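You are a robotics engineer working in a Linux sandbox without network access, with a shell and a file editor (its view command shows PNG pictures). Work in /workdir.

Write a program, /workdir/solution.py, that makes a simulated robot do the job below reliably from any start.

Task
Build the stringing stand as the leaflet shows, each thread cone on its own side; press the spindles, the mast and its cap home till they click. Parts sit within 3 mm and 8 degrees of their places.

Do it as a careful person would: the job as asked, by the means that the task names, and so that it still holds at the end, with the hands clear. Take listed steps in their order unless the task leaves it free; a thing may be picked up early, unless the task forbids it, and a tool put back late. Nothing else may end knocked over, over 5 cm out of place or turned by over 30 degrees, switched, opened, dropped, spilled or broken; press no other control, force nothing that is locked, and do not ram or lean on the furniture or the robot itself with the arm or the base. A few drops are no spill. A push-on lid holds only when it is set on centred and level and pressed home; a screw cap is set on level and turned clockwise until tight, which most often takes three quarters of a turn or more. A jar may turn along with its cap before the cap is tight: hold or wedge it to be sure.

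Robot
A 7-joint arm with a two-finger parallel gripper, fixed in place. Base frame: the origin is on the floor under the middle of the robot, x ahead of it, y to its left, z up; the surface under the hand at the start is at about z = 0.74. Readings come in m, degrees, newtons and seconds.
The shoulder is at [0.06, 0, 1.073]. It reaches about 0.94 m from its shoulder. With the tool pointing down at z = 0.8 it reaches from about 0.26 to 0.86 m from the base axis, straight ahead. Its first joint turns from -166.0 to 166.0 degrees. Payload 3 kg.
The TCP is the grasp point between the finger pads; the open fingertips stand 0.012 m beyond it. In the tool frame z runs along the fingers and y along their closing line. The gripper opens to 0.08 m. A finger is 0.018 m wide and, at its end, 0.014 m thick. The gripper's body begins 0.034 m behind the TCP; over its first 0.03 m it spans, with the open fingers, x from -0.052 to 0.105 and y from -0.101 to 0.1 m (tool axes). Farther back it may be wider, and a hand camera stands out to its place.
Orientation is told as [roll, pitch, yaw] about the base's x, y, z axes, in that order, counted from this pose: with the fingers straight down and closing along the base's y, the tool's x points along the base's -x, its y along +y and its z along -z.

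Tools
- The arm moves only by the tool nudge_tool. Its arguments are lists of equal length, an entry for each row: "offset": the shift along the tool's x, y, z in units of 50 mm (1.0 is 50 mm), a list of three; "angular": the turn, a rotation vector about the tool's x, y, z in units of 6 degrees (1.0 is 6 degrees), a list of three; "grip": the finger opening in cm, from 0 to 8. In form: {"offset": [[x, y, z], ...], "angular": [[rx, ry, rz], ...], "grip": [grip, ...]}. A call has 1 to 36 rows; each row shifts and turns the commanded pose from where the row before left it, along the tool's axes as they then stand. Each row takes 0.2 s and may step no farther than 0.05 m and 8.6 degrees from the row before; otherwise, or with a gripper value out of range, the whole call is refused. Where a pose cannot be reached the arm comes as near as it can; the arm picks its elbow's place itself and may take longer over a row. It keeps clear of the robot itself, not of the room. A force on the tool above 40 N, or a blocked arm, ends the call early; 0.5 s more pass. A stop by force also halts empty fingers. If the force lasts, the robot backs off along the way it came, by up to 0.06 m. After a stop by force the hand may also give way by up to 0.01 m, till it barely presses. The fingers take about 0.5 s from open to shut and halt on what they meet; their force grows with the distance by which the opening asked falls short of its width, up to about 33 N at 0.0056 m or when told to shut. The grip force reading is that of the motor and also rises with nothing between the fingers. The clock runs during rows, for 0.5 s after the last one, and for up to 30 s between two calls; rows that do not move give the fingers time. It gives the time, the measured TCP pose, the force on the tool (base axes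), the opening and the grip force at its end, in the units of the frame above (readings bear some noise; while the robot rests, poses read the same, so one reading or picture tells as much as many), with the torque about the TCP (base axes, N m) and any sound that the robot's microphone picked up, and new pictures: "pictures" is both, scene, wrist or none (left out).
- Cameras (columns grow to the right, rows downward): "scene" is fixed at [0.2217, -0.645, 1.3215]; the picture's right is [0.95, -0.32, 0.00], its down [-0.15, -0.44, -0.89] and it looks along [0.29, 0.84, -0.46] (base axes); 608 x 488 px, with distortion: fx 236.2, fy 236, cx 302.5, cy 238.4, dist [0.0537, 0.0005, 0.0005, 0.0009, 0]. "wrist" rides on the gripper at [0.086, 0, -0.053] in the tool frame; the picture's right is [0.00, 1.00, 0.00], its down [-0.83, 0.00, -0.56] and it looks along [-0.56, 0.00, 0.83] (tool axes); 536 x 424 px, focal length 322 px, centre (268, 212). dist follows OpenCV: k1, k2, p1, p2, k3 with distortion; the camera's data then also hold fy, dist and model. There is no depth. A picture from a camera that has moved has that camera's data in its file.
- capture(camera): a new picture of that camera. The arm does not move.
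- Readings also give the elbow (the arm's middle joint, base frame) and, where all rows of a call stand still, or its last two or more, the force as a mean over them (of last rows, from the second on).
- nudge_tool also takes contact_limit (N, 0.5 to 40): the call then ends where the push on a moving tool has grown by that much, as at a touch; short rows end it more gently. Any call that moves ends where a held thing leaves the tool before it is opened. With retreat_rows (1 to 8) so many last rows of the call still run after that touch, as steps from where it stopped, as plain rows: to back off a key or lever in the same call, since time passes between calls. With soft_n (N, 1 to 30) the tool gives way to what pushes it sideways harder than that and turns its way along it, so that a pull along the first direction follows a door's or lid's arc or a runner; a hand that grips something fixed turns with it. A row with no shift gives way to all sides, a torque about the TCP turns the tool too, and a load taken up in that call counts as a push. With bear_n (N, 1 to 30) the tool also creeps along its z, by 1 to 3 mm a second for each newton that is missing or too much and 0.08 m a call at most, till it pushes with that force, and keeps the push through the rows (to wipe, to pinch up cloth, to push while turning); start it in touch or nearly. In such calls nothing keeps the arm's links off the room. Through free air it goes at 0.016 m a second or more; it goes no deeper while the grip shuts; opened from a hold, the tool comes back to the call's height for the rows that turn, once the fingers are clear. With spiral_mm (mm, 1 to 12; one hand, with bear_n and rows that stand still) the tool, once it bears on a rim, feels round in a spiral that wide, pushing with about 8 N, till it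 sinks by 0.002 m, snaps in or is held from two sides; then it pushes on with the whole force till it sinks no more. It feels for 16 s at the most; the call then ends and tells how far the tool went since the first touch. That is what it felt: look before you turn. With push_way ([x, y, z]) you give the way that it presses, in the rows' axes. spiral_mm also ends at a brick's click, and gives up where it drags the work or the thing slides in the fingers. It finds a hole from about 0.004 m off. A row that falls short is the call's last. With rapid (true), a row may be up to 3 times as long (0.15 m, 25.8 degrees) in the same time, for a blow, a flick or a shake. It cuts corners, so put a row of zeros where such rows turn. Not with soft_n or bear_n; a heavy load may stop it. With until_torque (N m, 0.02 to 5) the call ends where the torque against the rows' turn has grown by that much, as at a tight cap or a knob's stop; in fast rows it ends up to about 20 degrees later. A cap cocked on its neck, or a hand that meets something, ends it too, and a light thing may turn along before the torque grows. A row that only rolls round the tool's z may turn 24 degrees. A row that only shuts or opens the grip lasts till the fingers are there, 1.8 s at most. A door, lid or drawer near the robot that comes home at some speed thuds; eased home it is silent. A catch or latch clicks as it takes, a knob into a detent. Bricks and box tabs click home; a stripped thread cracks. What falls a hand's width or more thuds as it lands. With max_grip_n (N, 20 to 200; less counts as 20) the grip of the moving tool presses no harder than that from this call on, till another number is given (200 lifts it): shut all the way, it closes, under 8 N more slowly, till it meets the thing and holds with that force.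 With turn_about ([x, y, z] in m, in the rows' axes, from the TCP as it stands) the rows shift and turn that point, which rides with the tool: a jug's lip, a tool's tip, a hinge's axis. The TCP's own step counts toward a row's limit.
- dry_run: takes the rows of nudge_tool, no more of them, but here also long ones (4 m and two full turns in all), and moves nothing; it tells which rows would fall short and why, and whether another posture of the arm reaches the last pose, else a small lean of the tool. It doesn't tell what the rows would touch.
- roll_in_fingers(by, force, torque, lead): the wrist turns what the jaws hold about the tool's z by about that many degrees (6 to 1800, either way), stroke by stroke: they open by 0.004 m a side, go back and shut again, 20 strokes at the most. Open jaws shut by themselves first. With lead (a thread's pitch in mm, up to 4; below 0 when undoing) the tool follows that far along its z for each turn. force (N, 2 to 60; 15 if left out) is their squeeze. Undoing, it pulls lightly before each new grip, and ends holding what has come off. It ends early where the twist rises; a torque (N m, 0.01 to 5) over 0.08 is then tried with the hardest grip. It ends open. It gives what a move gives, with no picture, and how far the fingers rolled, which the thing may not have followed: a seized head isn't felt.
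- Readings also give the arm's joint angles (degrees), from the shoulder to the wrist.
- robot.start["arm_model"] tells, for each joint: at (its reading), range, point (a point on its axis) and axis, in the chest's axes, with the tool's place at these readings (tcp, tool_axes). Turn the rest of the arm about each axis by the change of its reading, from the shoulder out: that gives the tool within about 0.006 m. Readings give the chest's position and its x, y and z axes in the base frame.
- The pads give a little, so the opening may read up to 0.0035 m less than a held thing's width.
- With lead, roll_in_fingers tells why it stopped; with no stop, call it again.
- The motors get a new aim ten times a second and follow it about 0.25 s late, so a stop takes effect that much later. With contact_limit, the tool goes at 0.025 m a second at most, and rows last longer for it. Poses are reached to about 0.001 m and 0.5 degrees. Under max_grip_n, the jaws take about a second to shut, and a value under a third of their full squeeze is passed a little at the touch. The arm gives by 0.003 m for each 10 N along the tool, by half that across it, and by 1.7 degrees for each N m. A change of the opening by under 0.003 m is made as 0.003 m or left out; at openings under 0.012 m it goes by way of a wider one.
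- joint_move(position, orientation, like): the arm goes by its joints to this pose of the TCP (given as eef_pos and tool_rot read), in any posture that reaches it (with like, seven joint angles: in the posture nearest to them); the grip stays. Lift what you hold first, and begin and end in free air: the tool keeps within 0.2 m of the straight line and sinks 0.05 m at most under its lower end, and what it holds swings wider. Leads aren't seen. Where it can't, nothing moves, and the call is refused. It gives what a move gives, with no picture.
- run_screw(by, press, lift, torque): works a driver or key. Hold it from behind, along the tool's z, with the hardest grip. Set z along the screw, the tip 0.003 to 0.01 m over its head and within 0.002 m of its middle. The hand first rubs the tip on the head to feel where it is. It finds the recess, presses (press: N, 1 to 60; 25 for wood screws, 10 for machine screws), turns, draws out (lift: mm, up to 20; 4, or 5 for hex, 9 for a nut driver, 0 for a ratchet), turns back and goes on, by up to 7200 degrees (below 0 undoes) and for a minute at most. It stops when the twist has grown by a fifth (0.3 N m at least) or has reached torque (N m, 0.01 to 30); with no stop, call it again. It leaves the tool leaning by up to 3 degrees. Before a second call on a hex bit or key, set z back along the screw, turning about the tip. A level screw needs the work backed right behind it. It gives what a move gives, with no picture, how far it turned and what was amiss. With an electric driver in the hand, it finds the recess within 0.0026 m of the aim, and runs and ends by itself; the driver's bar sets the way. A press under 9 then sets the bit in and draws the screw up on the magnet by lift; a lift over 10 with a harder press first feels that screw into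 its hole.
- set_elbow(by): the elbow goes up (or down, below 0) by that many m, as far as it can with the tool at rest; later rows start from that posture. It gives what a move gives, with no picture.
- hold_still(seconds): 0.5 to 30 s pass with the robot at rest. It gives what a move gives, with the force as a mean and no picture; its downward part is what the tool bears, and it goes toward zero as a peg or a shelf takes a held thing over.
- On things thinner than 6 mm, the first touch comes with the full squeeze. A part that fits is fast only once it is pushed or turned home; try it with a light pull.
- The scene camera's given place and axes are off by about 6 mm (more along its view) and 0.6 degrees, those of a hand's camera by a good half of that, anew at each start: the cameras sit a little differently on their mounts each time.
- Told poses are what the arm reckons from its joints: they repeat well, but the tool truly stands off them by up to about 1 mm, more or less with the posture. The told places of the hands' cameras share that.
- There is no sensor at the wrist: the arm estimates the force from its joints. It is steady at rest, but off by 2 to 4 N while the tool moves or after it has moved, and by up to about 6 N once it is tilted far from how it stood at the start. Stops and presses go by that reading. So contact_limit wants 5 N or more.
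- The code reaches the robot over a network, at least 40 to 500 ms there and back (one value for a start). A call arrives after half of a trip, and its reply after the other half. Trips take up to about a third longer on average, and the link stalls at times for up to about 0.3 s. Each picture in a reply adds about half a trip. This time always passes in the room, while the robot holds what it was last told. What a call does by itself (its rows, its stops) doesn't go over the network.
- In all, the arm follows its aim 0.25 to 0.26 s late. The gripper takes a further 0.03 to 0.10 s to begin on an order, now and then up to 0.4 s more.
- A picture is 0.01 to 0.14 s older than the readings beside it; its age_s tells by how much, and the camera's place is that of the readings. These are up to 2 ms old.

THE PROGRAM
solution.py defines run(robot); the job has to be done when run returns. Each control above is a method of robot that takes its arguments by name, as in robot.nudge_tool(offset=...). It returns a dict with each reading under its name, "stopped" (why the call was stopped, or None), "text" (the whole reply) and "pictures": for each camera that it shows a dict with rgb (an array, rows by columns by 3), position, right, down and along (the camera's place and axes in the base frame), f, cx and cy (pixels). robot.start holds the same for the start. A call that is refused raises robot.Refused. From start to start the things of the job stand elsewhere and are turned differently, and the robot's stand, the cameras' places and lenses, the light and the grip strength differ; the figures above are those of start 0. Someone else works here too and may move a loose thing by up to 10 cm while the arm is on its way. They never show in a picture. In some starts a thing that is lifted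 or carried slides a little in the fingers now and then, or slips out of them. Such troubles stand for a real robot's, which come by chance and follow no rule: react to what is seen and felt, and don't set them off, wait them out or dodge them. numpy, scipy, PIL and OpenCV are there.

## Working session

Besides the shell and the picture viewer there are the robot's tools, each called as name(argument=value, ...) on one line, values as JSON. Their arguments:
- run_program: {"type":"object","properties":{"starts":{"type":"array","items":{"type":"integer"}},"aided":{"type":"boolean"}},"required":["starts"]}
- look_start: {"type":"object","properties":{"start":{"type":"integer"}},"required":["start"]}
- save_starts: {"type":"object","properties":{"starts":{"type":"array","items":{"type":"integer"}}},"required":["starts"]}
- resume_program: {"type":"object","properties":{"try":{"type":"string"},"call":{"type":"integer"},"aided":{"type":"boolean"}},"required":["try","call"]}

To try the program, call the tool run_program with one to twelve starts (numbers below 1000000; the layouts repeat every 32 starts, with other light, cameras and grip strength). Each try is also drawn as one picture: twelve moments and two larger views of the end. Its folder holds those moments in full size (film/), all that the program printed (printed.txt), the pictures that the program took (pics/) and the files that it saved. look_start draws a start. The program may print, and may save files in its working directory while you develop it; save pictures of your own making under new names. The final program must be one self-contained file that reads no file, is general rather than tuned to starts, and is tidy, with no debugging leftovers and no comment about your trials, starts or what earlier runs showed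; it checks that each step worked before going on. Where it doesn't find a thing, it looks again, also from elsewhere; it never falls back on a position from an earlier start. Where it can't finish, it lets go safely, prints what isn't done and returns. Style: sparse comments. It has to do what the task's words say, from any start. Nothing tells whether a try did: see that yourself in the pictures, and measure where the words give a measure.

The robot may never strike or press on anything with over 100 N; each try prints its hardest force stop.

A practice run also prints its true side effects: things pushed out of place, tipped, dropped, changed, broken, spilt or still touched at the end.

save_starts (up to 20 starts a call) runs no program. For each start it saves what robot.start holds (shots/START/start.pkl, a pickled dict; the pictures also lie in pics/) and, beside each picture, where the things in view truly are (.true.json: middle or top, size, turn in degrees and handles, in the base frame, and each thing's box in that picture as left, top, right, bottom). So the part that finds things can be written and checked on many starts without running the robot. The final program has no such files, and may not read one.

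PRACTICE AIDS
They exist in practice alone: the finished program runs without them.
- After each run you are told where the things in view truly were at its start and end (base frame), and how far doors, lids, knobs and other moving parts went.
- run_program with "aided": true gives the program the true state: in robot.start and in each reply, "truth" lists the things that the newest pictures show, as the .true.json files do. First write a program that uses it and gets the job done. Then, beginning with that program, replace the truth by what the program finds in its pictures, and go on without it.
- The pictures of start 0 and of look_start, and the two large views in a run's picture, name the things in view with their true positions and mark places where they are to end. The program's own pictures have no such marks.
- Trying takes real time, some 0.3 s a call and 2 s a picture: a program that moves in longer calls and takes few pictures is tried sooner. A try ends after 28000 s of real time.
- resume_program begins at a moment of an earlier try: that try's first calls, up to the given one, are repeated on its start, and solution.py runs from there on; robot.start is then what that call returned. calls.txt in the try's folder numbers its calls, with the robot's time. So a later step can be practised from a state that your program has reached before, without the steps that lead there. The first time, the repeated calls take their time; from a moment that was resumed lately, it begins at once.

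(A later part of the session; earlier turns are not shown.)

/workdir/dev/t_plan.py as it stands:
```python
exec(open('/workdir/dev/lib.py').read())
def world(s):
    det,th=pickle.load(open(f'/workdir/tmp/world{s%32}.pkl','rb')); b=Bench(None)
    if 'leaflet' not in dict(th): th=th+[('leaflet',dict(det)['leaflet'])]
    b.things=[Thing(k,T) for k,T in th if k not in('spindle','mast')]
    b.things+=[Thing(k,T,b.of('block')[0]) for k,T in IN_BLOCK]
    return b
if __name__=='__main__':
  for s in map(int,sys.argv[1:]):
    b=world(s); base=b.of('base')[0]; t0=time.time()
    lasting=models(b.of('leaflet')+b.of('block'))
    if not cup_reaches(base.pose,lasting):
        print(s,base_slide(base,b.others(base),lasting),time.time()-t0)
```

```bash
cd /workdir && cat src/70_job.py; cat dev/wrap.py dev/lib.py dev/ov.py
```

```text
# ---------------------------------------------------------------- the job

CRUISE = 0.135
ATTEMPTS = 5
BY_FEEL = {"step": 0.005, "contact_limit": 8}
# Offsets along and across the camera's line of sight at which a part is tried in turn.
PECKS = 0.0012 * np.array([(0, 0), (0, 0), (1, 0), (-1, 0), (0, 1), (0, -1), (2, 0), (-2, 0),
                           (1, 1), (-1, -1), (1, -1), (-1, 1), (3, 0), (-3, 0)])


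def overlook(r, degrees, z=1.15, pitch=15, yaw=0):
    return np.array([*polar(r, degrees, z), degrees + yaw, pitch])


def lookouts(point):
    """Poses from which the camera sees a spot, from three sides."""
    r = np.clip(radius(point), 0.48, 0.68)
    return [overlook(r - 0.06, bearing(point), 1.13)] + [overlook(r, bearing(point), 1.1, 15, yaw) for yaw in (80, -60)]


def sweep(middle):
    """Poses from which the camera sees the table; the first three cover most of it."""
    return [overlook(0.48, middle + by) for by in (-27, 27, 0)] + [
        overlook(r, middle + by, 1.12, pitch)
        for r, by, pitch in ((0.42, 0, 25), (0.42, 30, 25), (0.42, -25, 25), (0.66, -20, 10), (0.66, 20, 10), (0.5, 45, 15))]


class Job:
    def __init__(self, robot):
        self.arm = Arm(robot)
        self.bench = Bench(self.arm)
        self.mounted = {}
        self.faults = {step.name: "not begun" for step in STEPS}
        self.taken_from = None

    @property
    def held(self):
        return next(iter(self.bench.on(self.arm)), None)

    @property
    def base(self):
        return self.bench.of("base")[0]

    # ---- moving and looking

    def travel(self, goal):
        """Goes briskly through free air, and by feel where it is tight or the hand comes down on something."""
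        arm, part = self.arm, self.held
        balls, obstacles = hand_balls(max(arm.opening, arm.grip)), self.bench.others(part)
        if part:
            balls = np.vstack([balls, thing_balls(part.shape, part.place)])
        route = [arm.pose, *plan_route(arm.pose, goal, balls, obstacles, CRUISE)]
        low = goal[2] < 1.04 and apart(route[-2], goal) < 0.04
        if low:
            route.insert(-1, goal + (route[-2] - goal) * 0.05 / max(np.linalg.norm(route[-2][:3] - goal[:3]), 0.05))
        legs = [(margins([a, b], balls, obstacles)[1] < 0.008 or low and b is goal, b) for a, b in zip(route, route[1:])]
        for by_feel, group in groupby(legs, key=lambda leg: leg[0]):
            if not arm.move(*[pose for _, pose in group], **(BY_FEEL if by_feel else {})):
                raise Trouble("the arm was stopped on its way")

    def views_from(self, poses):
        """Yields a picture from each of the poses that the arm can get to."""
        for pose in poses:
            try:
                self.travel(pose)
            except Slipped:
                raise
            except Trouble:
                continue
            yield self.bench.look()

    def survey(self):
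        """Finds the base, gauges the camera on it, and finds the other things."""
        bench, here = self.bench, bearing(self.arm.position)
        scouting = [overlook(0.5, here)] + [overlook(0.5, here, pitch=5, yaw=yaw) for yaw in (65, -65)]
        scouting += [overlook(r, here + by) for r, by in ((0.44, 0), (0.46, 25), (0.46, -25), (0.64, 0))]
        for glimpse in self.views_from(2 * scouting):
            bench.things, bench.table = [], table_colour([glimpse])
            base = bench.locate([glimpse], "base", [])
            if base is None:
                continue
            poses = sweep(bearing(base[:3, 3]))
            views = list(self.views_from(poses[:3]))
            bench.table = table_colour([glimpse, *views])
            base = bench.locate(views, "base", [])
            if base is None:
                continue
            r = np.clip(radius(base[:3, 3]), 0.5, 0.66)
            close = self.views_from(overlook(r + out, bearing(base[:3, 3]), 1.05, pitch, yaw)
                                    for out, pitch, yaw in ((-0.02, 20, 0), (0, 20, 85), (0.04, 12, 165)))
            if not bench.calibrate([views[-1], *close], base):
                continue
            for view in views:
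                view.remount(bench.mount)
            bench.take_stock(views)
            further = self.views_from(poses[3:] + poses[:3])
            while bench.missing() and (view := next(further, None)):
                bench.take_stock([view])
            if bench.missing():
                raise Trouble("not in sight: " + ", ".join(bench.missing()))
            return
        raise Trouble("the base is not in sight")

    def review(self, thing):
        """Looks at a loose thing and its neighbours; if it is gone, looks round about and then all over the table."""
        bench = self.bench
        poses = lookouts(thing.middle) + sweep(bearing(self.base.middle))
        for count, view in enumerate(self.views_from(poses)):
            for other in bench.on(None):
                if other is not thing and bench.check(view, other) is False:
                    bench.find_again(view, other, nearby=True)
            if not thing.fell and bench.check(view, thing) or bench.find_again(view, thing, nearby=count == 0):
                return
            if thing.fell and bench.check(view, thing):
                return
        raise Trouble(f"the {thing.kind} is not to be seen")

    # ---- taking and putting down

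    def take_hold(self, part, grasp):
        arm, bench, before, rise = self.arm, self.bench, part.pose, rise_over(part)
        arm.grip = held_by(tool_at(grasp), part.kind, before)[1]
        self.travel(raised(grasp, rise))
        support, T = bench.fit_near(bench.look(), part)
        if support < 0.25:
            raise Trouble("it is not where it was")
        grasp = carried(grasp, T @ inverse(before))
        arm.move(raised(grasp, rise - 0.012), raised(grasp, 0.002), step=0.005, contact_limit=6)
        if arm.position[2] > grasp[2] + 0.005:
            raise Trouble("the fingers met something")
        arm.shift(grasp[:3] - arm.position)
        arm.set_grip(0)
        if abs(arm.opening - GRIPS[part.kind].width) > 0.003:
            raise Trouble("the grip missed")
        self.taken_from = T
        part.gripped = part.place = held_by(arm.tool, part.kind, T)[0]
        part.carrier, part.fell, arm.least_opening = arm, False, arm.opening - 0.004

    def pick(self, part, grasp):
        self.take_hold(part, grasp)
        self.arm.shift(UP * 0.03, rows=4)

    def release(self, part, place, carrier):
        arm = self.arm
        arm.least_opening = 0.0
        arm.set_grip(GRIPS[part.kind].width + 0.012)
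        part.place, part.carrier = place, carrier
        arm.move(raised(arm.pose, rise_over(part)), step=0.01)

    def put_down(self, part, spots=None):
        """Stands a held part on the table, or back in the block."""
        arm, bench = self.arm, self.bench
        bench.fit_held(bench.look(), part)
        if part.kind not in WANTED:
            block = bench.of("block")[0]
            spots = [block.pose @ place for kind, place in IN_BLOCK if kind == part.kind
                     and all(apart(place[:3, 3], rider.place[:3, 3]) > 0.01 for rider in bench.on(block))]
        for T in spots or free_spots(part, bench.others(part), self.base):
            cost, pose = best_placing(part.kind, part.place, T, rise_over(part), bench.others(part))
            if cost < np.inf:
                self.travel(raised(pose, HOVER))
                arm.move(raised(pose, -0.004), step=0.002, contact_limit=6)
                return self.release(part, T, None)
        raise Trouble("no room to put it down")

    def relay(self, part):
        """Moves a part to where the hand gets at it well. False if the hand can't take it as things stand."""
        others = self.bench.others(part)
        options = list(grasp_options(part, others, anywhere=True))
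        for T in free_spots(part, others, self.base) if options else ():
            cost, grasp = best_transfer(part, options, T, HOVER, others)
            if cost < np.inf:
                self.pick(part, grasp)
                self.put_down(part, [T])
                return True
        return False

    def unblock(self, part):
        """Moves away a loose part that keeps the hand from this one. False if that wouldn't help."""
        def within_reach(*gone):
            return any(grasp_options(part, self.bench.others(part, *gone), anywhere=True))

        loose = [other for other in self.bench.on(None) if other.kind in GRIPS and other not in (part, self.base)]
        if within_reach() or not within_reach(*loose):
            return False
        loose.sort(key=lambda other: (not within_reach(other), apart(other.middle, part.middle)))
        return any(self.relay(other) for other in loose)

    def slide_base(self, lasting):
        """The base is too heavy for the fingers, so it stays on the table."""
        base = self.base
        self.review(base)
        slide = base_slide(base, self.bench.others(base), lasting)
        if slide is not None:
            self.take_hold(base, slide[0])
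            try:
                self.arm.move(slide[1], step=0.004, contact_limit=28)
            finally:
                self.release(base, standing(*base.pose[:2, 3], yaw_of(base.pose)), None)
            self.review(base)

    def make_room(self, step):
        """Moves early what the growing stand would put out of reach."""
        bench, base = self.bench, self.base
        lasting = models(bench.of("leaflet") + bench.of("block"))
        if not bench.on(base) and not cup_reaches(base.pose, lasting):
            self.slide_base(lasting)
        for index, later in enumerate(STEPS):
            for part in bench.of(later.kind) if later.name in self.faults and later.kind != step.kind else ():
                if part.carrier is None and not any(grasp_options(part, lasting + stand_at(base.pose, STEPS[:index]))):
                    if any(grasp_options(part, bench.others(part), anywhere=True)):
                        self.review(part)
                        self.relay(part)

    def choose(self, step):
        """The part for a step and the grasp that gets it there, or None for the grasp."""
        target = frame(UP * step.drop) @ self.base.pose @ step.place
        plans = []
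        for part in self.bench.of(step.kind):
            if part.carrier is not self.base:
                others = self.bench.others(part)
                cost, grasp = best_transfer(part, grasp_options(part, others), target, step.entry - step.drop + HOVER, others)
                plans.append((cost, part, grasp))
        return min(plans, key=lambda plan: (not plan[1].fell, plan[0]))[1:]

    def fetch(self, step):
        self.make_room(step)
        for _ in range(3):
            part = self.choose(step)[0]
            self.review(part.carrier or part)
            part, grasp = self.choose(step)
            if grasp is not None:
                self.pick(part, grasp)
                return part
            if not self.relay(part) and not self.unblock(part):
                break
        raise Trouble("the hand can't get at it")

    # ---- mounting

    def sight(self, part, step):
        """Measures the part in the fingers and its place on the base in one picture. Gives that place."""
        bench, base = self.bench, self.base
        view = bench.look()
        bench.fit_held(view, part)
        T = bench.fit_base(view)
        if T is None:
            raise Trouble("the base is not where it was")
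        base.place = standing(*T[:2, 3], yaw_of(T))
        target = base.pose @ step.place
        for host in bench.on(base):
            if host.kind in ("spindle", "mast") and apart(host.place[:3, 3], step.place[:3, 3]) < 0.01:
                support, found = refine(view, host.kind, T @ host.place, bench.others(host), slack=0.001)
                if support > 0.3:
                    target[:2, 3] = found[:2, 3]
        return target

    def steer(self, part, spot, pace=1.0, **options):
        """Shifts the held part's foot to a spot, by that many metres a row at most."""
        way = spot - part.pose[:3, 3]
        return self.arm.shift(way, rows=int(np.linalg.norm(way) / pace) + 1, **options)

    def line_up(self, part, step):
        """Brings the held part upright just over its place."""
        arm, rise = self.arm, step.entry - step.drop + HOVER
        target = self.base.pose @ step.place
        for _ in range(2):
            cost, pose = best_placing(part.kind, part.place, frame(UP * step.drop) @ target, rise, self.bench.others(part))
            if cost == np.inf:
                raise Awry("it can't be brought there as it is held")
            self.travel(raised(pose, rise))
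            target = self.sight(part, step)
            if abs(placing(part.place, target, 0)[4] - pose[4]) < 4:
                break
        yaw = pose[3] + (wrap(aligned_yaw(part.place, target) - pose[3], PERIOD[part.kind]) if part.kind in PERIOD else 0)
        arm.move(raised(placing(part.place, target, yaw), step.entry + 0.01), step=0.005, contact_limit=6)
        self.steer(part, target[:3, 3] + UP * (step.entry + 0.005))

    def insert(self, part, step):
        last = step.drop + 0.0015 * step.clicks
        for peck in PECKS:
            spot = self.sight(part, step)[:3, 3] + turn("z", self.arm.pose[3])[:, :2] @ peck
            height = part.pose[2, 3] - spot[2]
            for _ in range(3):
                if apart(part.pose[:3, 3], spot) > 0.0004:
                    height = max(height - 0.001, step.entry + 0.002)
                    self.steer(part, spot + UP * height)
            halfway = max(step.entry - 0.006, last)
            if self.steer(part, spot + UP * halfway, 0.0015, contact_limit=5):
                self.steer(part, spot + UP * last, 0.003, contact_limit=6)
            height = part.pose[2, 3] - spot[2]
            if height < last + min((step.entry - last) / 2, 0.006):
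                return
            self.arm.shift(UP * max(step.entry + 0.005 - height, 0.005), rows=3)
        raise Awry("it doesn't go in")

    def press(self):
        """Presses the held part down till it clicks, with a fresh grip if it slides in the fingers."""
        arm, top = self.arm, self.arm.position[2]
        for _ in range(3):
            while "snap" not in arm.sounds and arm.force[2] < 33 and arm.position[2] > top - 0.008:
                if not arm.shift(-UP * 0.002, rows=2):
                    break
            arm.shift(UP * 0.0004 * max(arm.force[2], 0))
            if "snap" in arm.sounds:
                return True
            arm.set_grip(arm.opening + 0.006)
            arm.move(np.array([*arm.position[:2], top, *arm.pose[3:]]))
            arm.set_grip(0)
        return False

    def shows(self, view, part):
        """Whether a picture shows a mounted part at its place; None if it can't tell."""
        others = self.bench.others(part)
        if len(outline(view, part.shape, part.pose, others)[0]) < 25:
            return None
        support, T = refine(view, part.kind, part.pose, others, slack=0.002)
        return bool(support > 0.2 and apart(T[:3, 3], part.pose[:3, 3]) < 0.005)

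    def mount(self, step):
        bench = self.bench
        if self.held:
            self.review(self.base)
        part = self.held or self.fetch(step)
        self.line_up(part, step)
        self.arm.sounds = ""
        self.insert(part, step)
        clicked = not step.clicks or self.press()
        self.release(part, step.place, self.base)
        if not self.shows(bench.look(), part) and not any(self.shows(view, part) for view in self.views_from(lookouts(part.middle))):
            part.place, part.carrier, part.fell = standing(*part.pose[:2, 3]), None, True
            raise Trouble("it is not at its place")
        self.mounted[step.name] = part
        self.faults.pop(step.name)
        if not clicked:
            self.faults[step.name] = "no click was heard"

    def recover(self, trouble):
        """Gets the hand clear after a trouble; a part that is still held well may stay in it."""
        arm, part = self.arm, self.held
        if part and isinstance(trouble, Slipped) and arm.opening < 0.004:
            T = self.taken_from
            part.place = T if apart(T[:3, 3], part.pose[:3, 3]) < 0.02 else standing(*part.middle[:2], yaw_of(part.pose))
            part.carrier, part.fell = None, True
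        elif not part and arm.grip == 0:
            arm.set_grip(arm.opening + 0.015)
        arm.move(raised(arm.pose, np.clip(TABLE + 0.3 - arm.pose[2], 0, 0.05)), step=0.01)
        if self.held and isinstance(trouble, (Slipped, Awry)):
            self.put_down(part)

    def carry_out(self, step):
        trouble = None
        for _ in range(ATTEMPTS):
            try:
                if trouble:
                    self.recover(trouble)
                return self.mount(step)
            except Trouble as new:
                trouble = new
                self.faults[step.name] = str(trouble)
        raise trouble

    def inspect(self):
        """Looks the stand over from several sides till each part that the cones don't cover has been seen."""
        unseen = {name: part for name, part in self.mounted.items() if part.kind not in ("spindle", "seat")}
        r, degrees = np.clip(radius(self.base.middle), 0.52, 0.68), bearing(self.base.middle)
        for view in self.views_from(lookouts(self.base.middle) + [overlook(r, degrees, 1.1, 0, yaw) for yaw in (0, 160)]):
            self.bench.check(view, self.base)
            unseen = {name: part for name, part in unseen.items() if not self.shows(view, part)}
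            if not unseen:
                break
        self.faults.update({name: "not seen at its place in the end" for name in unseen})

    def stand_back(self):
        """Puts down whatever is still held and takes the hand up."""
        arm = self.arm
        arm.least_opening = 0.0
        if self.held:
            try:
                self.put_down(self.held)
            except Trouble:
                arm.move(raised(arm.pose, TABLE + 0.015 - arm.pose[2]), step=0.005, contact_limit=6)
                arm.set_grip(arm.opening + 0.015)
        if arm.pose[2] < 1.05:
            arm.move(raised(arm.pose, 1.05 - arm.pose[2]), step=0.02, contact_limit=10)


def run(robot):
    job = Job(robot)
    try:
        job.survey()
        for step in STEPS:
            job.carry_out(step)
        job.inspect()
    except (Trouble, robot.Refused) as trouble:
        print("Stopped:", trouble)
        job.stand_back()
    for name, fault in job.faults.items():
        print(f"Not done: {name} ({fault})")
    if not job.faults:
        print("The stand is built.")


# ---- development tracing
import pickle, time, sys, traceback
np.set_printoptions(precision=4, suppress=True, linewidth=200)
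LOG = open("log.txt", "w")
STATE = dict(n=0, job=None, depth=0, pics=0)
def tilt_of(T): return np.degrees(np.arccos(np.clip(T[2, 2], -1, 1)))
def log(*a): print("  " * STATE["depth"] + " ".join(map(str, a)), file=LOG, flush=True)
def short(x):
    if isinstance(x, Thing): return x.kind + short(x.pose)
    if isinstance(x, Step): return x.name
    if isinstance(x, View): return f"view{getattr(x, 'n', '')}"
    if isinstance(x, np.ndarray) and x.shape == (4, 4): return "[%.4f %.4f %.4f y%.1f t%.1f]" % (*x[:3, 3], yaw_of(x), tilt_of(x))
    if isinstance(x, np.ndarray) and x.shape == (5,): return "(%.4f %.4f %.4f y%.1f p%.1f)" % tuple(x)
    if isinstance(x, (float, np.floating)): return "%.4g" % x
    if isinstance(x, (tuple, list)): return "(" + " ".join(map(short, x[:6])) + ")"
    if isinstance(x, Shape): return "."
    return str(x)[:60]
def trace(cls, name, enter=True):
    if not hasattr(cls, name): return
    f = getattr(cls, name)
    def g(self, *a, **k):
        head = name + " " + " ".join(short(x) for x in a if not (isinstance(x, list) and x and isinstance(x[0], tuple)))
        if enter:
            log(">", head); STATE["depth"] += 1
        try:
            r = f(self, *a, **k)
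        except Trouble as e:
            if not getattr(e, "told", 0): log("!! Trouble", name, e); print(f"#{STATE['n']} {name}: {e}"); e.told = 1
            raise
        finally:
            if enter: STATE["depth"] -= 1
        if name == "check" and r is not False: pass
        elif not enter: log(head, "->", short(r), "s%.2f" % STATE.get("support", 0))
        elif r is not None: log("<", short(r))
        return r
    setattr(cls, name, g)
for n, v in list(vars(Job).items()):
    if callable(v) and not n.startswith("_") and n not in ("views_from", "steer"): trace(Job, n, n not in ("shows", "choose"))
for n, v in list(vars(Bench).items()):
    if callable(v) and not n.startswith("_") and n not in ("of", "on", "others", "missing", "look", "judge"): trace(Bench, n, False)
_fe = fit_edges
def fit_edges(*a, **k):
    r = _fe(*a, **k); STATE["support"] = r[1]; return r
class Spy:
    def __init__(s, r): s.r, s.start, s.Refused = r, r.start, r.Refused
    def __getattr__(s, name):
        def g(**k):
            o = getattr(s.r, name)(**k); STATE["n"] += 1
            if name != "capture":
                heard = [l for l in o["text"].splitlines() if l.startswith("heard") or "out of reach" in l]
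                log(f"#{STATE['n']} t{o['time_s']} x{len(k.get('grip', []))} {o['eef_pos']} {o['tool_rot']} F{o['ft_force']} w{o['gripper_width']} j3={o['joint angles'][2]} j5={o['joint angles'][4]}", str(o["stopped"] or "")[:90], *heard)
            return o
        return g
_look = Bench.look
def look(self):
    v = _look(self); v.n = STATE["n"]; STATE["pics"] += 1
    pickle.dump(dict(rgb=v.rgb.astype(np.uint8), told=v.told, f=v.f, centre=v.centre, tool=v.tool, opening=v.opening, mount=self.mount, table=self.table,
                     things=[(t.kind, t.place, -1 if t.carrier is None else -2 if t.carrier is self.arm else self.things.index(t.carrier)) for t in self.things]), open(f"v{v.n}.pkl", "wb"))
    return v
Bench.look = look
_run = run
def run(robot):
    t0, c0 = time.time(), time.process_time()
    try:
        _run(Spy(robot))
    except Exception:
        log(traceback.format_exc()); print(traceback.format_exc().splitlines()[-1])
    print(f"{STATE['n']} calls {STATE['pics']} pics {time.time() - t0:.0f}s cpu {time.process_time() - c0:.0f}s")
import pickle,sys,glob,time
for f in sorted(glob.glob('/workdir/src/*.py')): exec(compile(open(f).read(),f,'exec'))
def tilt_of(T): return np.degrees(np.arccos(np.clip(T[2, 2], -1, 1)))
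def survey(s):
    d=pickle.load(open(sorted(glob.glob(f'/workdir/runs/*_start{s}/survey.pkl'))[-1],'rb'))
    return [View(x['pic'],x['tool'],x['opening'],np.zeros(6)) for x in d['shots']],d['truth']
NAMES={'stringing stand base':'base','cone seat':'seat','lime thread cone':'lime','violet thread cone':'violet','thread guide arm':'arm','small bead cup':'cup','cone spindle':'spindle','square mast':'mast','mast cap':'cap','spindle block':'block','stringing stand leaflet':'leaflet'}
def true_things(truth):
    return [(NAMES[t['name']],standing(*t['centre'][:2],t['yaw'],t['foot_top_z'][0])@frame((0,-.0965*('leaflet' in t['name']),0))) for t in truth if t['name'] in NAMES]
def draw(items,size=490):
    ims=[]
    for view,shape,T,bl in items:
        P,n=outline(view,shape,T,bl); u=view.project(apply(T,P))
        if len(u)==0: u=view.project(apply(T,shape.points))
        lo,hi=u.min(0),u.max(0); c=(lo+hi)/2; k=min(8,size/((hi-lo).max()+16))
        Mx=np.array([[k,0,size/2-k*c[0]],[0,k,size/2-k*c[1]]]); im=cv2.warpAffine((255*(view.rgb[:,:,::-1]/255)**.7).astype(np.uint8),Mx,(size,size),flags=cv2.INTER_CUBIC)
        for q in u@Mx[:,:2].T+Mx[:,2]: cv2.circle(im,(int(q[0]*16),int(q[1]*16)),14,(0,0,255),-1,cv2.LINE_AA,4)
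        ims.append(im[::-1,::-1])
    return ims
def sheet(ims,out='/workdir/tmp/a.png',cols=4):
    ims=list(ims); cols=min(cols,len(ims))
    while len(ims)%cols: ims.append(ims[0]*0)
    cv2.imwrite(out,np.vstack([np.hstack(ims[i:i+cols]) for i in range(0,len(ims),cols)]))
class FakeArm:
    pass
def logged(run,n):
    """The view and the bench as they were at call n of a run."""
    d=pickle.load(open(glob.glob(f'/workdir/runs/{run}*/v{n}.pkl')[0] if '/' not in run else f'{run}/v{n}.pkl','rb'))
    R=d['told'][:3,:3]
    v=View(dict(rgb=d['rgb'],right=R[:,0],down=R[:,1],along=R[:,2],position=d['told'][:3,3],f=d['f'],cx=d['centre'][0]+.5,cy=d['centre'][1]+.5),d['tool'],d['opening'],d['mount'])
    a=FakeArm(); a.frame=a.tool=d['tool']; a.opening=d['opening']
    b=Bench(a); b.mount=d['mount']; b.table=d['table']
    b.things=[Thing(k,T) for k,T,c in d['things']]
    for t,(k,T,c) in zip(b.things,d['things']): t.carrier=None if c==-1 else a if c==-2 else b.things[c]
    return v,b
def overlay(v,items,k=2,flip=True):
    im=cv2.resize((255*(v.rgb[:,:,::-1]/255)**.7).astype(np.uint8),None,fx=k,fy=k,interpolation=cv2.INTER_CUBIC)
    for shape,T in items:
        P,n=outline(v,shape,T,items,step=4)
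        for q in (v.project(apply(T,P))+.5)*k-.5: cv2.circle(im,(int(q[0]*16),int(q[1]*16)),14,(0,0,255),-1,cv2.LINE_AA,4)
    return np.ascontiguousarray(im[::-1,::-1]) if flip else im
exec(open('/workdir/dev/lib.py').read())
ims=[]
for a in sys.argv[1:]:
    run,n=a.split(':'); v,b=logged(run,n); ims.append(overlay(v,b.others(),2 if len(sys.argv)<6 else 1))
sheet(ims,cols=2 if len(ims)<5 else 3)
```

```bash
cd /workdir && export OMP_NUM_THREADS=1 && python3 dev/ov.py 022_start67:27 022_start68:208 022_start70:293 022_start70:303; ls runs | tail -14; for s in 67 68 70; do echo == $s; cat runs/022_start$s/printed.txt; done
```

```text
021_start31
021_start54
022_start64
022_start65
022_start66
022_start67
022_start68
022_start69
022_start70
022_start71
022_start72
022_start73
022_start86
022_start95
== 67
#24 travel: it slipped in the fingers
#37 fetch: the hand can't get at it
#40 fetch: the hand can't get at it
#42 fetch: the hand can't get at it
#44 fetch: the hand can't get at it
Stopped: the hand can't get at it
Not done: spindle for the lime cone (the hand can't get at it)
Not done: spindle for the violet cone (not begun)
Not done: seat for the lime cone (not begun)
Not done: seat for the violet cone (not begun)
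Not done: lime cone (not begun)
Not done: violet cone (not begun)
Not done: mast (not begun)
Not done: guide arm (not begun)
Not done: mast cap (not begun)
Not done: bead cup (not begun)
44 calls 18 pics 817s cpu 161s
== 68
#147 travel: it slipped in the fingers
#205 travel: it slipped in the fingers
#230 review: the arm is not to be seen
#255 review: the arm is not to be seen
#279 review: the arm is not to be seen
#303 review: the arm is not to be seen
Stopped: the arm is not to be seen
Not done: guide arm (the arm is not to be seen)
Not done: mast cap (not begun)
Not done: bead cup (not begun)
303 calls 96 pics 1070s cpu 160s
== 70
#172 take_hold: it is not where it was
#259 sight: the base is not where it was
#290 travel: it slipped in the fingers
#378 insert: it doesn't go in
#479 insert: it doesn't go in
#572 insert: it doesn't go in
#575 travel: it slipped in the fingers
Stopped: it slipped in the fingers
Not done: mast cap (it slipped in the fingers)
Not done: bead cup (not begun)
582 calls 128 pics 1490s cpu 201s
```

View /workdir/tmp/a.png

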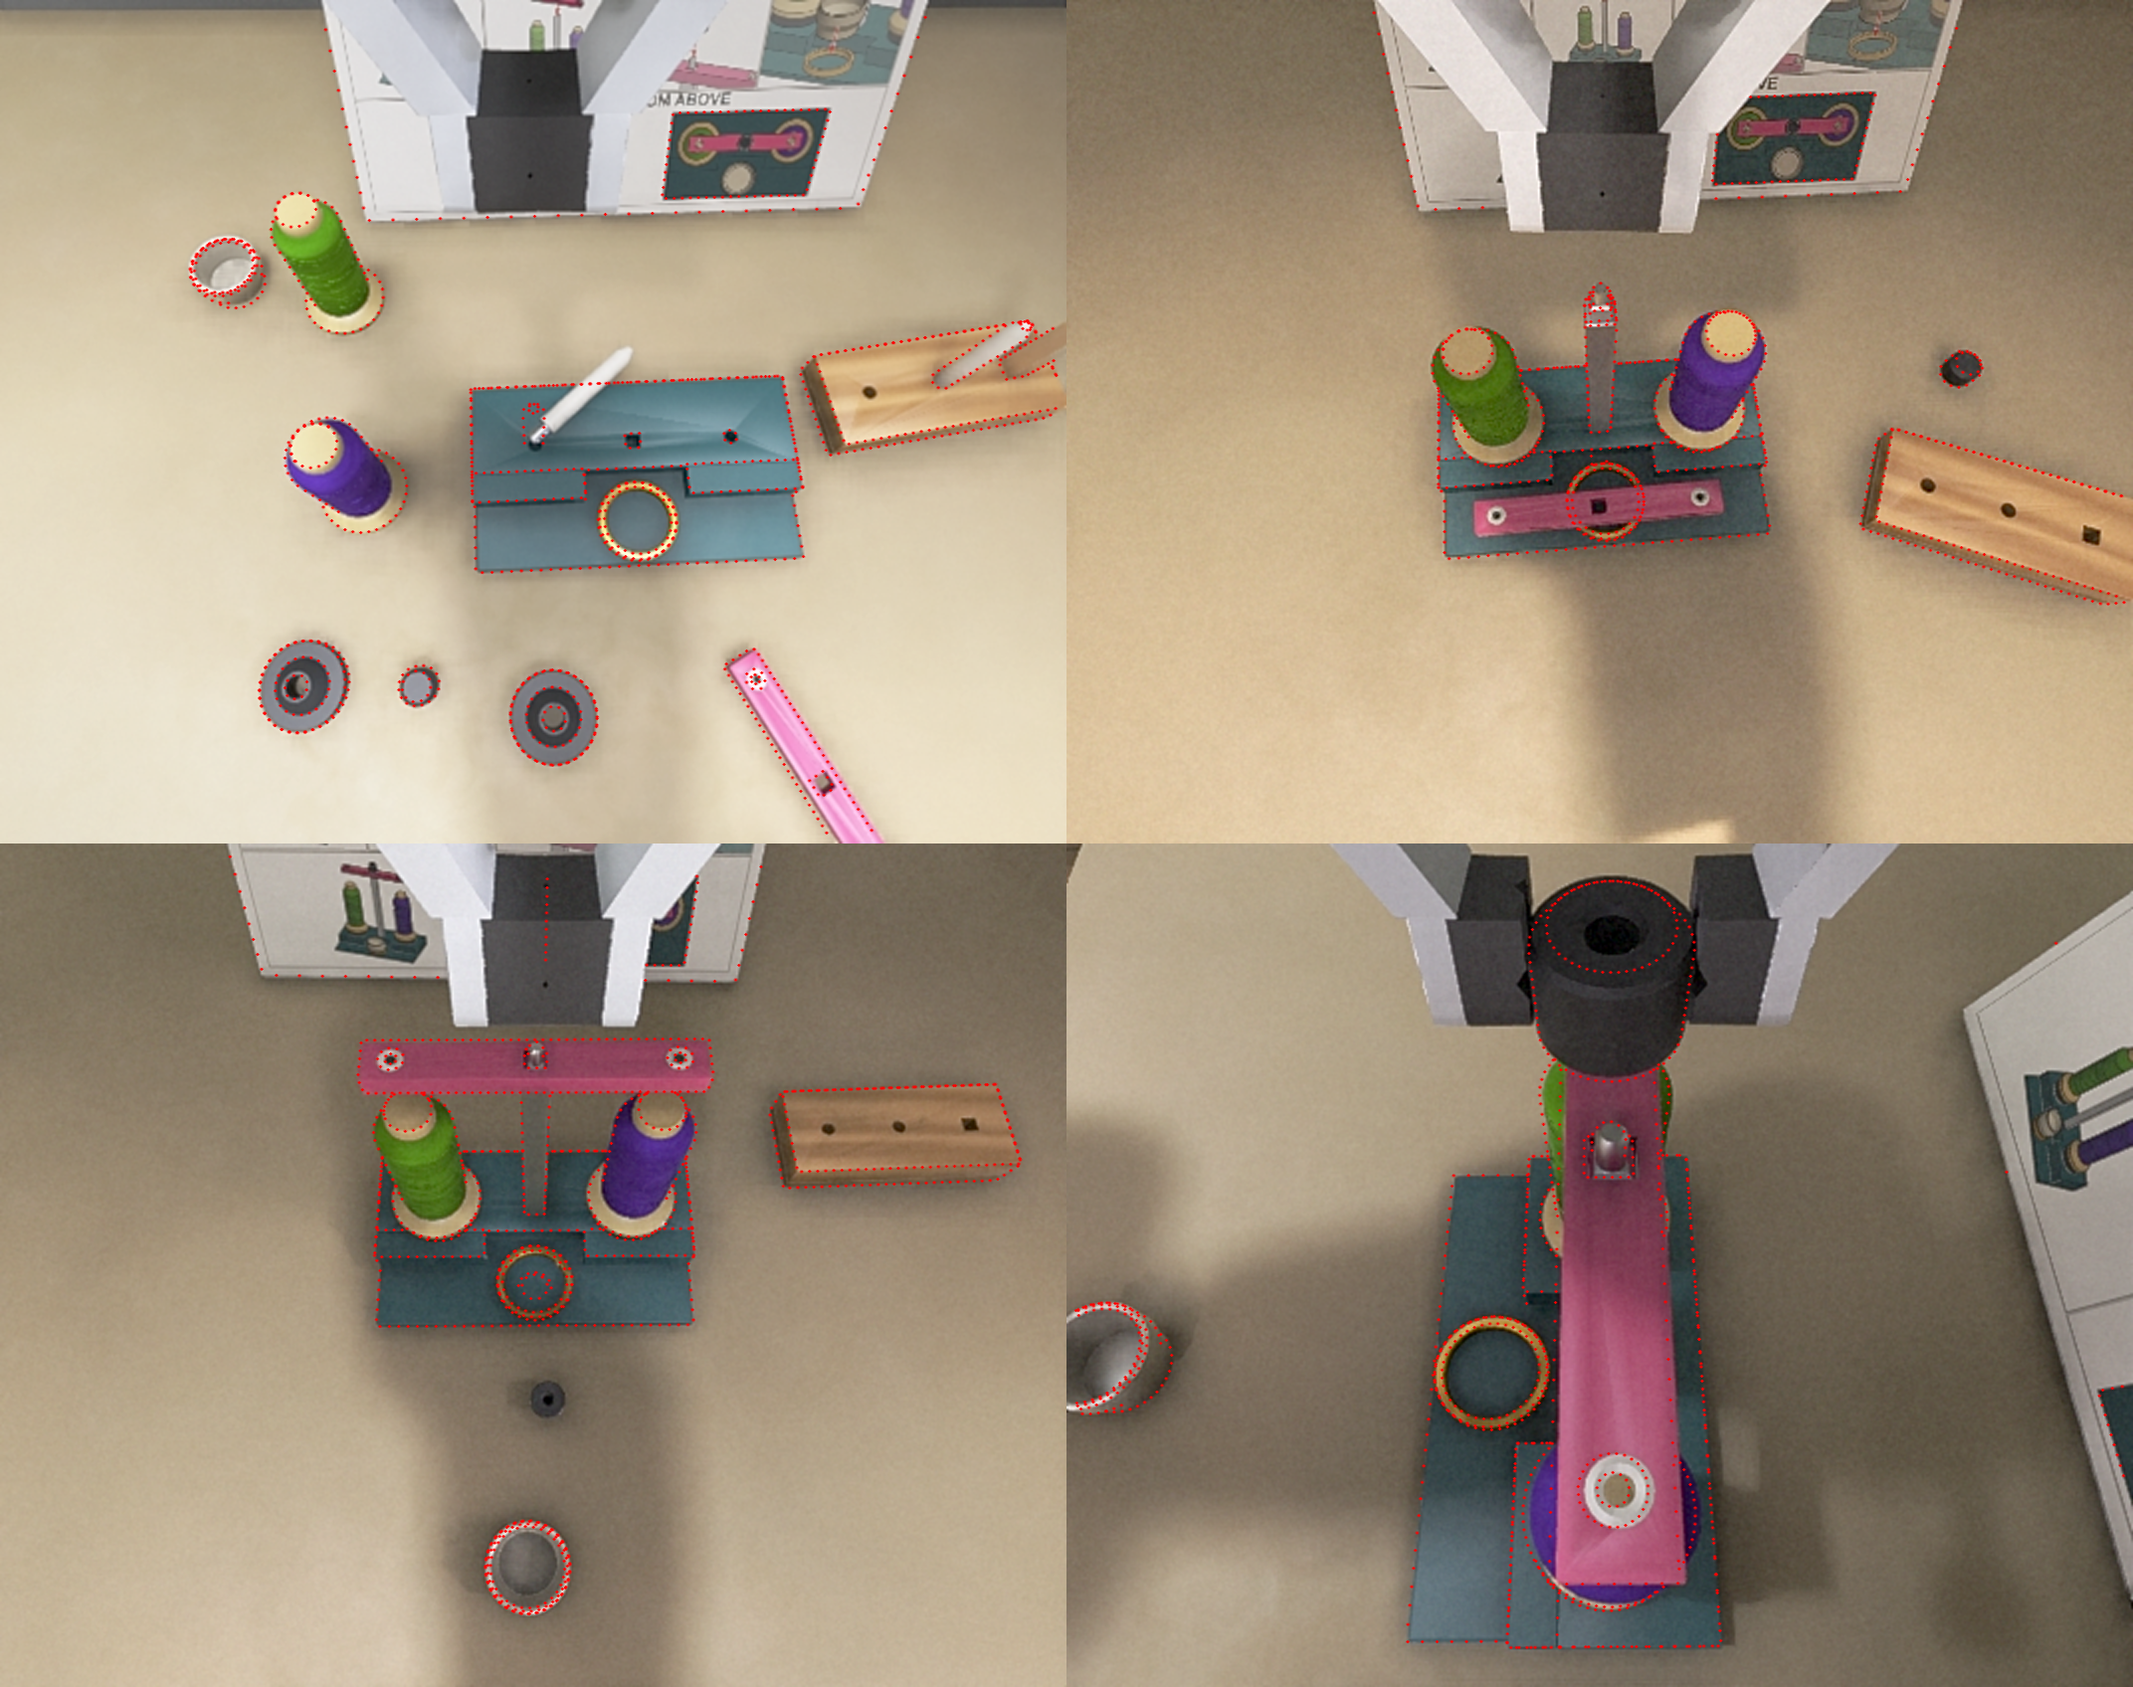

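```bash
cd /workdir && for f in runs/0{1,2}*/log.txt; do grep -n "Trouble.*slipped" $f | while IFS=: read n rest; do echo "$f:$n $(head -$n $f | grep '> pick' | tail -1 | sed 's/  */ /g' | cut -c1-100) | $(tail -n +$n $f | grep -m1 -E 'find_again.*True|> pick' | sed 's/  */ /g'| cut -c1-110) | $(tail -2 $(dirname $f)/printed.txt | head -1 | cut -c1-30)"; done; done; cat dev/sim.py | head -80
```

```text
runs/019_start22/log.txt:51  > pick base[0.4378 -0.0571 0.7400 y-81.7 t0.0] (0.4700 -0.0524 0.7715 y-81.7 p20.0) |  find_again view28 base[0.4378 -0.0573 0.7400 y-81.7 t0.0] -> True s0.24 | Not done: bead cup (not begun)
runs/019_start22/log.txt:76  > pick base[0.4359 -0.0571 0.7400 y-82.0 t0.0] (0.4681 -0.0526 0.7715 y-82.0 p20.0) |  find_again view40 base[0.4360 -0.0568 0.7400 y-81.9 t0.0] -> True s0.24 | Not done: bead cup (not begun)
runs/019_start22/log.txt:101  > pick base[0.4374 -0.0561 0.7400 y-81.8 t0.0] (0.4696 -0.0514 0.7715 y-81.8 p20.0) |  find_again view52 base[0.4373 -0.0553 0.7400 y-81.8 t0.0] -> True s0.25 | Not done: bead cup (not begun)
runs/019_start22/log.txt:126  > pick base[0.4376 -0.0539 0.7400 y-81.7 t0.0] (0.4697 -0.0492 0.7715 y-81.7 p20.0) |  find_again view64 base[0.4369 -0.0549 0.7400 y-81.6 t0.0] -> True s0.24 | Not done: bead cup (not begun)
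runs/019_start22/log.txt:151  > pick base[0.4370 -0.0534 0.7400 y-81.8 t0.0] (0.4691 -0.0488 0.7715 y-81.8 p20.0) |  | Not done: bead cup (not begun)
runs/019_start31/log.txt:57  > pick base[0.6509 0.4608 0.7400 y110.1 t0.0] (0.6203 0.4496 0.7710 y110.1 p15.0) |  find_again view32 base[0.6115 0.4346 0.7400 y97.0 t0.0] -> True s0.17 | Not done: bead cup (the hand c
runs/019_start31/log.txt:82  > pick base[0.6428 0.4553 0.7400 y108.9 t0.0] (0.6120 0.4448 0.7710 y108.9 p15.0) |  find_again view50 base[0.5927 0.4057 0.7400 y109.1 t0.0] -> True s0.21 | Not done: bead cup (the hand c
runs/021_start23/log.txt:303  > pick violet[0.4859 0.3147 0.7400 y-0.0 t0.0] (0.4859 0.3147 0.8310 y54.5 p15.0) |  find_again view154 violet[0.5820 0.0755 0.7400 y-13.8 t0.0] -> True s0.63 | The stand is built.
runs/022_start67/log.txt:53  > pick spindle[0.7154 0.3156 0.7530 y-35.1 t0.0] (0.7154 0.3156 0.8320 y103.7 p15.0) |  find_again view37 spindle[0.5149 0.4602 0.7400 y-112.0 t0.0] -> True s0.43 | Not done: bead cup (not begun)
runs/022_start68/log.txt:287  > pick violet[0.4836 0.3201 0.7400 y-0.0 t0.0] (0.4836 0.3201 0.8310 y55.1 p15.0) |  find_again view150 violet[0.6596 0.1693 0.7400 y-36.0 t0.0] -> True s0.64 | Not done: bead cup (not begun)
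runs/022_start68/log.txt:405  > pick arm[0.4759 -0.0143 0.7400 y107.2 t0.0] (0.4759 -0.0143 0.7560 y-72.8 p15.0) |  | Not done: bead cup (not begun)
runs/022_start70/log.txt:564  > pick cap[0.5235 0.2451 0.7400 y0.0 t0.0] (0.5235 0.2451 0.7580 y27.9 p15.0) |  find_again view293 cap[0.5014 0.3808 0.7400 y102.5 t0.0] -> True s0.49 | Not done: bead cup (not begun)
runs/022_start70/log.txt:1053  > pick cap[0.6344 0.1734 0.7400 y16.8 t0.0] (0.6344 0.1734 0.7580 y34.8 p15.0) |  | Not done: bead cup (not begun)
runs/022_start86/log.txt:311  > pick lime[0.6227 0.0385 0.7400 y-0.0 t0.0] (0.6227 0.0385 0.8310 y21.9 p15.0) |  find_again view168 lime[0.6231 0.0384 0.7400 y-0.0 t0.0] -> True s0.53 | Not done: bead cup (the hand c
runs/022_start86/log.txt:470  > pick arm[0.4963 -0.4147 0.7400 y-43.7 t0.0] (0.4963 -0.4147 0.7560 y-43.7 p15.0) |  find_again view249 arm[0.4958 -0.4138 0.7400 y-43.8 t0.0] -> True s0.34 | Not done: bead cup (the hand c
runs/022_start95/log.txt:319  > pick violet[0.4702 0.5552 0.7400 y0.0 t0.0] (0.4702 0.5552 0.8310 y83.5 p15.0) |  find_again view168 violet[0.4706 0.5546 0.7400 y-0.0 t0.0] -> True s0.23 | Not done: bead cup (the hand c
"""Kinematic run of the whole job on the true layouts; reports the least model gaps."""
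exec(open('/workdir/dev/t_plan.py').read().split("if __name__")[0])
class SimArm(Arm):
    def __init__(s,pose): s.p=pose; s.grip=.08; s.w=.08; s.sounds='snap'; s.least_opening=0; s.job=None; s.t=0
    position=property(lambda s:s.p[:3].copy()); pose=property(lambda s:s.p.copy()); opening=property(lambda s:s.w)
    tool=frame=property(lambda s:tool_at(s.p))
    def follow(s,poses,**o):
        s.job.note(poses,o); s.p=poses[-1].copy(); s.t+=.2*len(poses)+.7; s.w=s.grip if s.grip else s.w; return True
    def shift(s,by,rows=1,**o): s.p[:3]+=by; return True
    def set_grip(s,w):
        s.grip=w; s.w=w or GRIPS[s.job.cur.kind].width
class SimJob(Job):
    def __init__(s,b):
        base=b.of('base')[0]; s.arm=SimArm(overlook(.5,bearing(base.middle))); s.arm.job=s; s.bench=b; b.arm=s.arm
        s.mounted={}; s.faults={st.name:'' for st in STEPS}; s.notes=[]; s.cur=None; s.in_travel=False; s.tag=''
        b.look=lambda:None; b.fit_near=lambda v,t:(1,t.pose); b.fit_held=lambda v,t:1; b.check=lambda v,t:True
    def note(s,poses,o):
        if not s.in_travel: return
        part=s.held; balls=hand_balls(max(s.arm.opening,s.arm.grip))
        if part: balls=np.vstack([balls,thing_balls(part.shape,part.place)])
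        pts=[s.arm.pose,*poses]; e,g=margins(pts,balls,s.bench.others(part))
        if g<(.003 if o else .008) or e<0.02: s.notes.append(f"{s.tag}:{'slow' if o else 'fast'} g{g*1e3:.0f} e{e:.2f}")
    def travel(s,goal):
        s.in_travel=True
        try: Job.travel(s,goal)
        finally: s.in_travel=False
    def take_hold(s,part,grasp): s.cur=part; s.tag=part.kind; Job.take_hold(s,part,grasp)
    def put_down(s,part,spots=None): s.notes.append('relay-'+part.kind); Job.put_down(s,part,spots)
    def sight(s,part,step): return s.base.pose@step.place
    def insert(s,part,step):
        s.steer(part,(s.base.pose@step.place)[:3,3]+UP*step.drop)
        if step.kind=='cup':
            e,g=margins([s.arm.pose,raised(s.arm.pose,.04)],hand_balls(.063),s.bench.others(part)); s.notes.append(f'[cup p{s.arm.p[4]:.0f} g{g*1e3:.0f} e{e:.2f}]')
    def press(s): return True
    def shows(s,v,p): return True
def play(s,shake=None):
    b=world(s); j=SimJob(b); t0=time.time(); B=j.base.pose
    try:
        for st in STEPS:
            if shake: shake(j,st)
            j.mount(st)
        j.inspect()
    except Trouble as e: j.notes.append(f'FAIL {st.name}: {e}')
    d=inverse(B)@j.base.pose
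    if np.abs(d-np.eye(4)).max()>.001: j.notes.append(f'slid {np.linalg.norm(d[:3,3])*100:.0f}cm {yaw_of(d):.0f}')
    return j,time.time()-t0
if __name__=='__main__':
    for s in map(int,sys.argv[1:]):
        j,t=play(s); print(s,f'{t:.0f}s',*j.notes,flush=True)
```

```bash
cd /workdir && for s in 022_start86 022_start95 021_start54 021_start31; do echo == $s; grep -n -A40 "> slide_base" runs/$s/log.txt | grep -E "take_hold|release|review|#.* x[0-9][0-9] |find_again" | head -9 | cut -c1-170; done; cat dev/t_cup2.py | head -30; sed -n 1,25p dev/t_plan.py; python3 - <<'E'
import json,glob
f=sorted(glob.glob('/workdir/shots/0/pics/*wrist*true.json')+glob.glob('/workdir/shots/0/pics/*scene*true.json'))[0]
print(open(f).read()[:700])
E
ls runs/022_start67 | head -30
```

```text
== 022_start86
41-          > review base[0.4383 -0.0581 0.7400 y-81.6 t0.0]
43-              #19 t89.8 x25 [0.4751, -0.0627, 1.1294] [-0.3, 14.8, -9.3] F[4.1, 0.9, 0.2] w0.0801 j3=-6.7 j5=-1.5 
44-          > take_hold base[0.4381 -0.0570 0.7400 y-81.5 t0.0] (0.4703 -0.0522 0.7715 y-81.5 p20.0)
46-              #21 t95.9 x13 [0.4702, -0.0521, 0.8574] [-0.3, 20.1, -81.4] F[2.0, 1.1, 2.0] w0.0801 j3=-6.6 j5=31.9 
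47-              #22 t98.9 x11 [0.4697, -0.0521, 0.8068] [0.4, 20.1, -81.6] F[0.9, 1.6, 2.2] w0.0801 j3=-7.6 j5=41.3 
52-          #27 t109.7 x19 [0.4882, -0.1127, 0.7696] [-0.3, 20.1, -90.7] F[-3.2, 12.1, 2.2] w0.065 j3=-8.9 j5=46.2 
53-          > release base[0.4556 -0.1124 0.7386 y-90.6 t0.1] [0.4556 -0.1124 0.7400 y-90.6 t0.0] None
56-          > review base[0.4556 -0.1124 0.7400 y-90.6 t0.0]
58-              #30 t117.4 x15 [0.4649, -0.1151, 1.1305] [0.2, 15.1, -15.7] F[1.0, -1.3, 1.1] w0.077 j3=-13.4 j5=-2.7 
== 022_start95
38-          > review base[0.6507 0.4587 0.7400 y110.0 t0.0]
40-              #17 t77.0 x24 [0.5506, 0.3794, 1.1292] [0.4, 15.1, 37.7] F[-0.2, -0.1, -1.3] w0.0799 j3=19.9 j5=-6.4 
41-          > take_hold base[0.6496 0.4593 0.7400 y109.9 t0.0] (0.6191 0.4483 0.7710 y109.9 p15.0)
43-              #19 t83.5 x12 [0.6192, 0.4481, 0.8572] [0.1, 15.3, 109.8] F[-0.5, 1.1, -2.1] w0.0799 j3=23.3 j5=-35.3 
44-              #20 t86.5 x12 [0.6189, 0.4487, 0.808] [-0.2, 14.8, 110.1] F[-0.3, 0.6, -1.6] w0.0799 j3=21.9 j5=-36.7 
49-          #25 t95.8 x20 [0.5615, 0.4105, 0.7716] [0.0, 14.8, 109.8] F[8.4, 7.2, -3.4] w0.0651 j3=21.1 j5=-39.2 
50-          > release base[0.5921 0.4216 0.7406 y109.6 t0.4] [0.5921 0.4216 0.7400 y109.6 t0.0] None
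53-          > review base[0.5921 0.4216 0.7400 y109.6 t0.0]
55-              #28 t102.6 x14 [0.5432, 0.3834, 1.1302] [-0.1, 14.6, 38.4] F[0.2, -0.5, 0.3] w0.0767 j3=21.0 j5=-6.9 
== 021_start54
35-          > review base[0.4382 -0.0576 0.7400 y-81.5 t0.0]
37-              #15 t72.3 x24 [0.4744, -0.0628, 1.13] [-0.2, 15.2, -9.1] F[2.4, 1.5, 0.0] w0.08 j3=-10.8 j5=-2.4 
38-          > take_hold base[0.4383 -0.0566 0.7400 y-81.5 t0.0] (0.4704 -0.0518 0.7715 y-81.5 p20.0)
40-              #17 t76.7 x13 [0.4708, -0.0514, 0.8572] [0.3, 20.1, -81.4] F[0.5, 0.0, 0.9] w0.08 j3=-10.5 j5=33.3 
41-              #18 t79.5 x11 [0.4712, -0.0522, 0.8079] [-0.2, 19.7, -81.4] F[0.4, -0.3, 0.4] w0.08 j3=-8.4 j5=40.0 
46-          #23 t87.7 x15 [0.4886, -0.062, 0.7702] [-0.5, 19.6, -100.1] F[-2.7, 3.2, -0.8] w0.0661 j3=-5.3 j5=55.5 
47-          > release base[0.4562 -0.0568 0.7395 y-99.9 t1.0] [0.4562 -0.0568 0.7400 y-99.9 t0.0] None
50-          > review base[0.4562 -0.0568 0.7400 y-99.9 t0.0]
52-              #26 t95.0 x18 [0.4775, -0.0604, 1.1303] [0.2, 15.2, -8.2] F[0.4, -0.1, 0.4] w0.0766 j3=-10.7 j5=-2.0 
== 021_start31
41-          > review base[0.6514 0.4608 0.7400 y110.0 t0.0]
43-              #19 t81.1 x25 [0.5488, 0.382, 1.1299] [0.0, 15.0, 37.5] F[0.8, -1.8, -0.6] w0.0799 j3=-2.7 j5=1.0 
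44-          > take_hold base[0.6506 0.4604 0.7400 y110.0 t0.0] (0.6201 0.4493 0.7710 y110.0 p15.0)
46-              #21 t89.8 x12 [0.6202, 0.4481, 0.8572] [0.1, 15.1, 110.4] F[-0.3, -0.1, -1.1] w0.0799 j3=5.2 j5=-20.3 
47-              #22 t93.7 x12 [0.6201, 0.4491, 0.807] [0.1, 15.1, 109.9] F[1.1, -0.4, -0.7] w0.0799 j3=4.7 j5=-21.0 
52-          #27 t103.1 x19 [0.5619, 0.4212, 0.772] [-0.1, 14.9, 90.7] F[12.7, 6.4, -0.4] w0.065 j3=1.6 j5=-15.8 
53-          > release base[0.5944 0.4219 0.7406 y90.8 t0.0] [0.5944 0.4219 0.7400 y90.8 t0.0] None
56-          > review base[0.5944 0.4219 0.7400 y90.8 t0.0]
58-              #30 t109.5 x11 [0.5474, 0.3854, 1.1308] [-0.4, 15.2, 38.0] F[1.2, -1.5, 0.4] w0.077 j3=-1.0 j5=0.0 
exec(open('/workdir/dev/t_plan.py').read().split("if __name__")[0])
cup,step=Thing('cup',standing(.5,0)),STEPS[-1]
print([o[1][4] for o in grasp_options(cup,[])])
def costs(base,lasting):
    obs=lasting+stand_at(base,STEPS[:-1])
    return [best_placing('cup',held_by(tool_at(grasps(cup,p)[0]),'cup',cup.pose)[0],base@step.place,step.entry+HOVER,obs)[0] for p in (-10,-15,-20,-25,-30,45,50,55)]
for s,B in ((22,standing(.456,-.101,-90)),(31,standing(.592,.423,110)),(31,standing(.594,.424,91)),(22,standing(.457,-.057,-97))):
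    b=world(s); print(s,np.round(costs(B,models(b.of('leaflet')+b.of('block'))),1))
for s in range(32):
    b=world(s); c=costs(b.of('base')[0].pose,models(b.of('leaflet')+b.of('block'))); print(s,round(min(c[:-1]),1),end=' | ')
exec(open('/workdir/dev/lib.py').read())
def world(s):
    det,th=pickle.load(open(f'/workdir/tmp/world{s%32}.pkl','rb')); b=Bench(None)
    if 'leaflet' not in dict(th): th=th+[('leaflet',dict(det)['leaflet'])]
    b.things=[Thing(k,T) for k,T in th if k not in('spindle','mast')]
    b.things+=[Thing(k,T,b.of('block')[0]) for k,T in IN_BLOCK]
    return b
if __name__=='__main__':
  for s in map(int,sys.argv[1:]):
    b=world(s); base=b.of('base')[0]; t0=time.time()
    lasting=models(b.of('leaflet')+b.of('block'))
    if not cup_reaches(base.pose,lasting):
        print(s,base_slide(base,b.others(base),lasting),time.time()-t0)
{"time_s": 0.0, "things": [{"name": "stringing stand base", "centre": [0.532, 0.428, 0.753], "size": [0.23, 0.13, 0.026], "yaw": 35.0, "tilt": 0, "foot_top_z": [0.74, 0.766], "box": [266, 224, 313, 251]}, {"name": "cone seat", "centre": [0.422, 0.239, 0.751], "size": [0.056, 0.056, 0.022], "yaw": -130.0, "tilt": 0, "foot_top_z": [0.74, 0.762], "box": [273, 256, 285, 264]}, {"name": "lime thread cone", "centre": [0.418, 0.554, 0.798], "size": [0.062, 0.062, 0.117], "yaw": 134.0, "tilt": 0, "foot_top_z": [0.74, 0.857], "box": [258, 212, 270, 234]}, {"name": "cone seat", "centre": [0.268, 0.363, 0.751], "size": [0.056, 0.056, 0.022], "yaw": 162.0, "tilt": 0, "foot_top_z": [0.74, 0.762], "box": 
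calls.txt
film
film.png
log.txt
pics
printed.txt
solution.py
v10.pkl
v12.pkl
v14.pkl
v16.pkl
v19.pkl
v2.pkl
v27.pkl
v29.pkl
v31.pkl
v33.pkl
v35.pkl
v37.pkl
v4.pkl
v40.pkl
v42.pkl
v44.pkl
v6.pkl
v8.pkl
```

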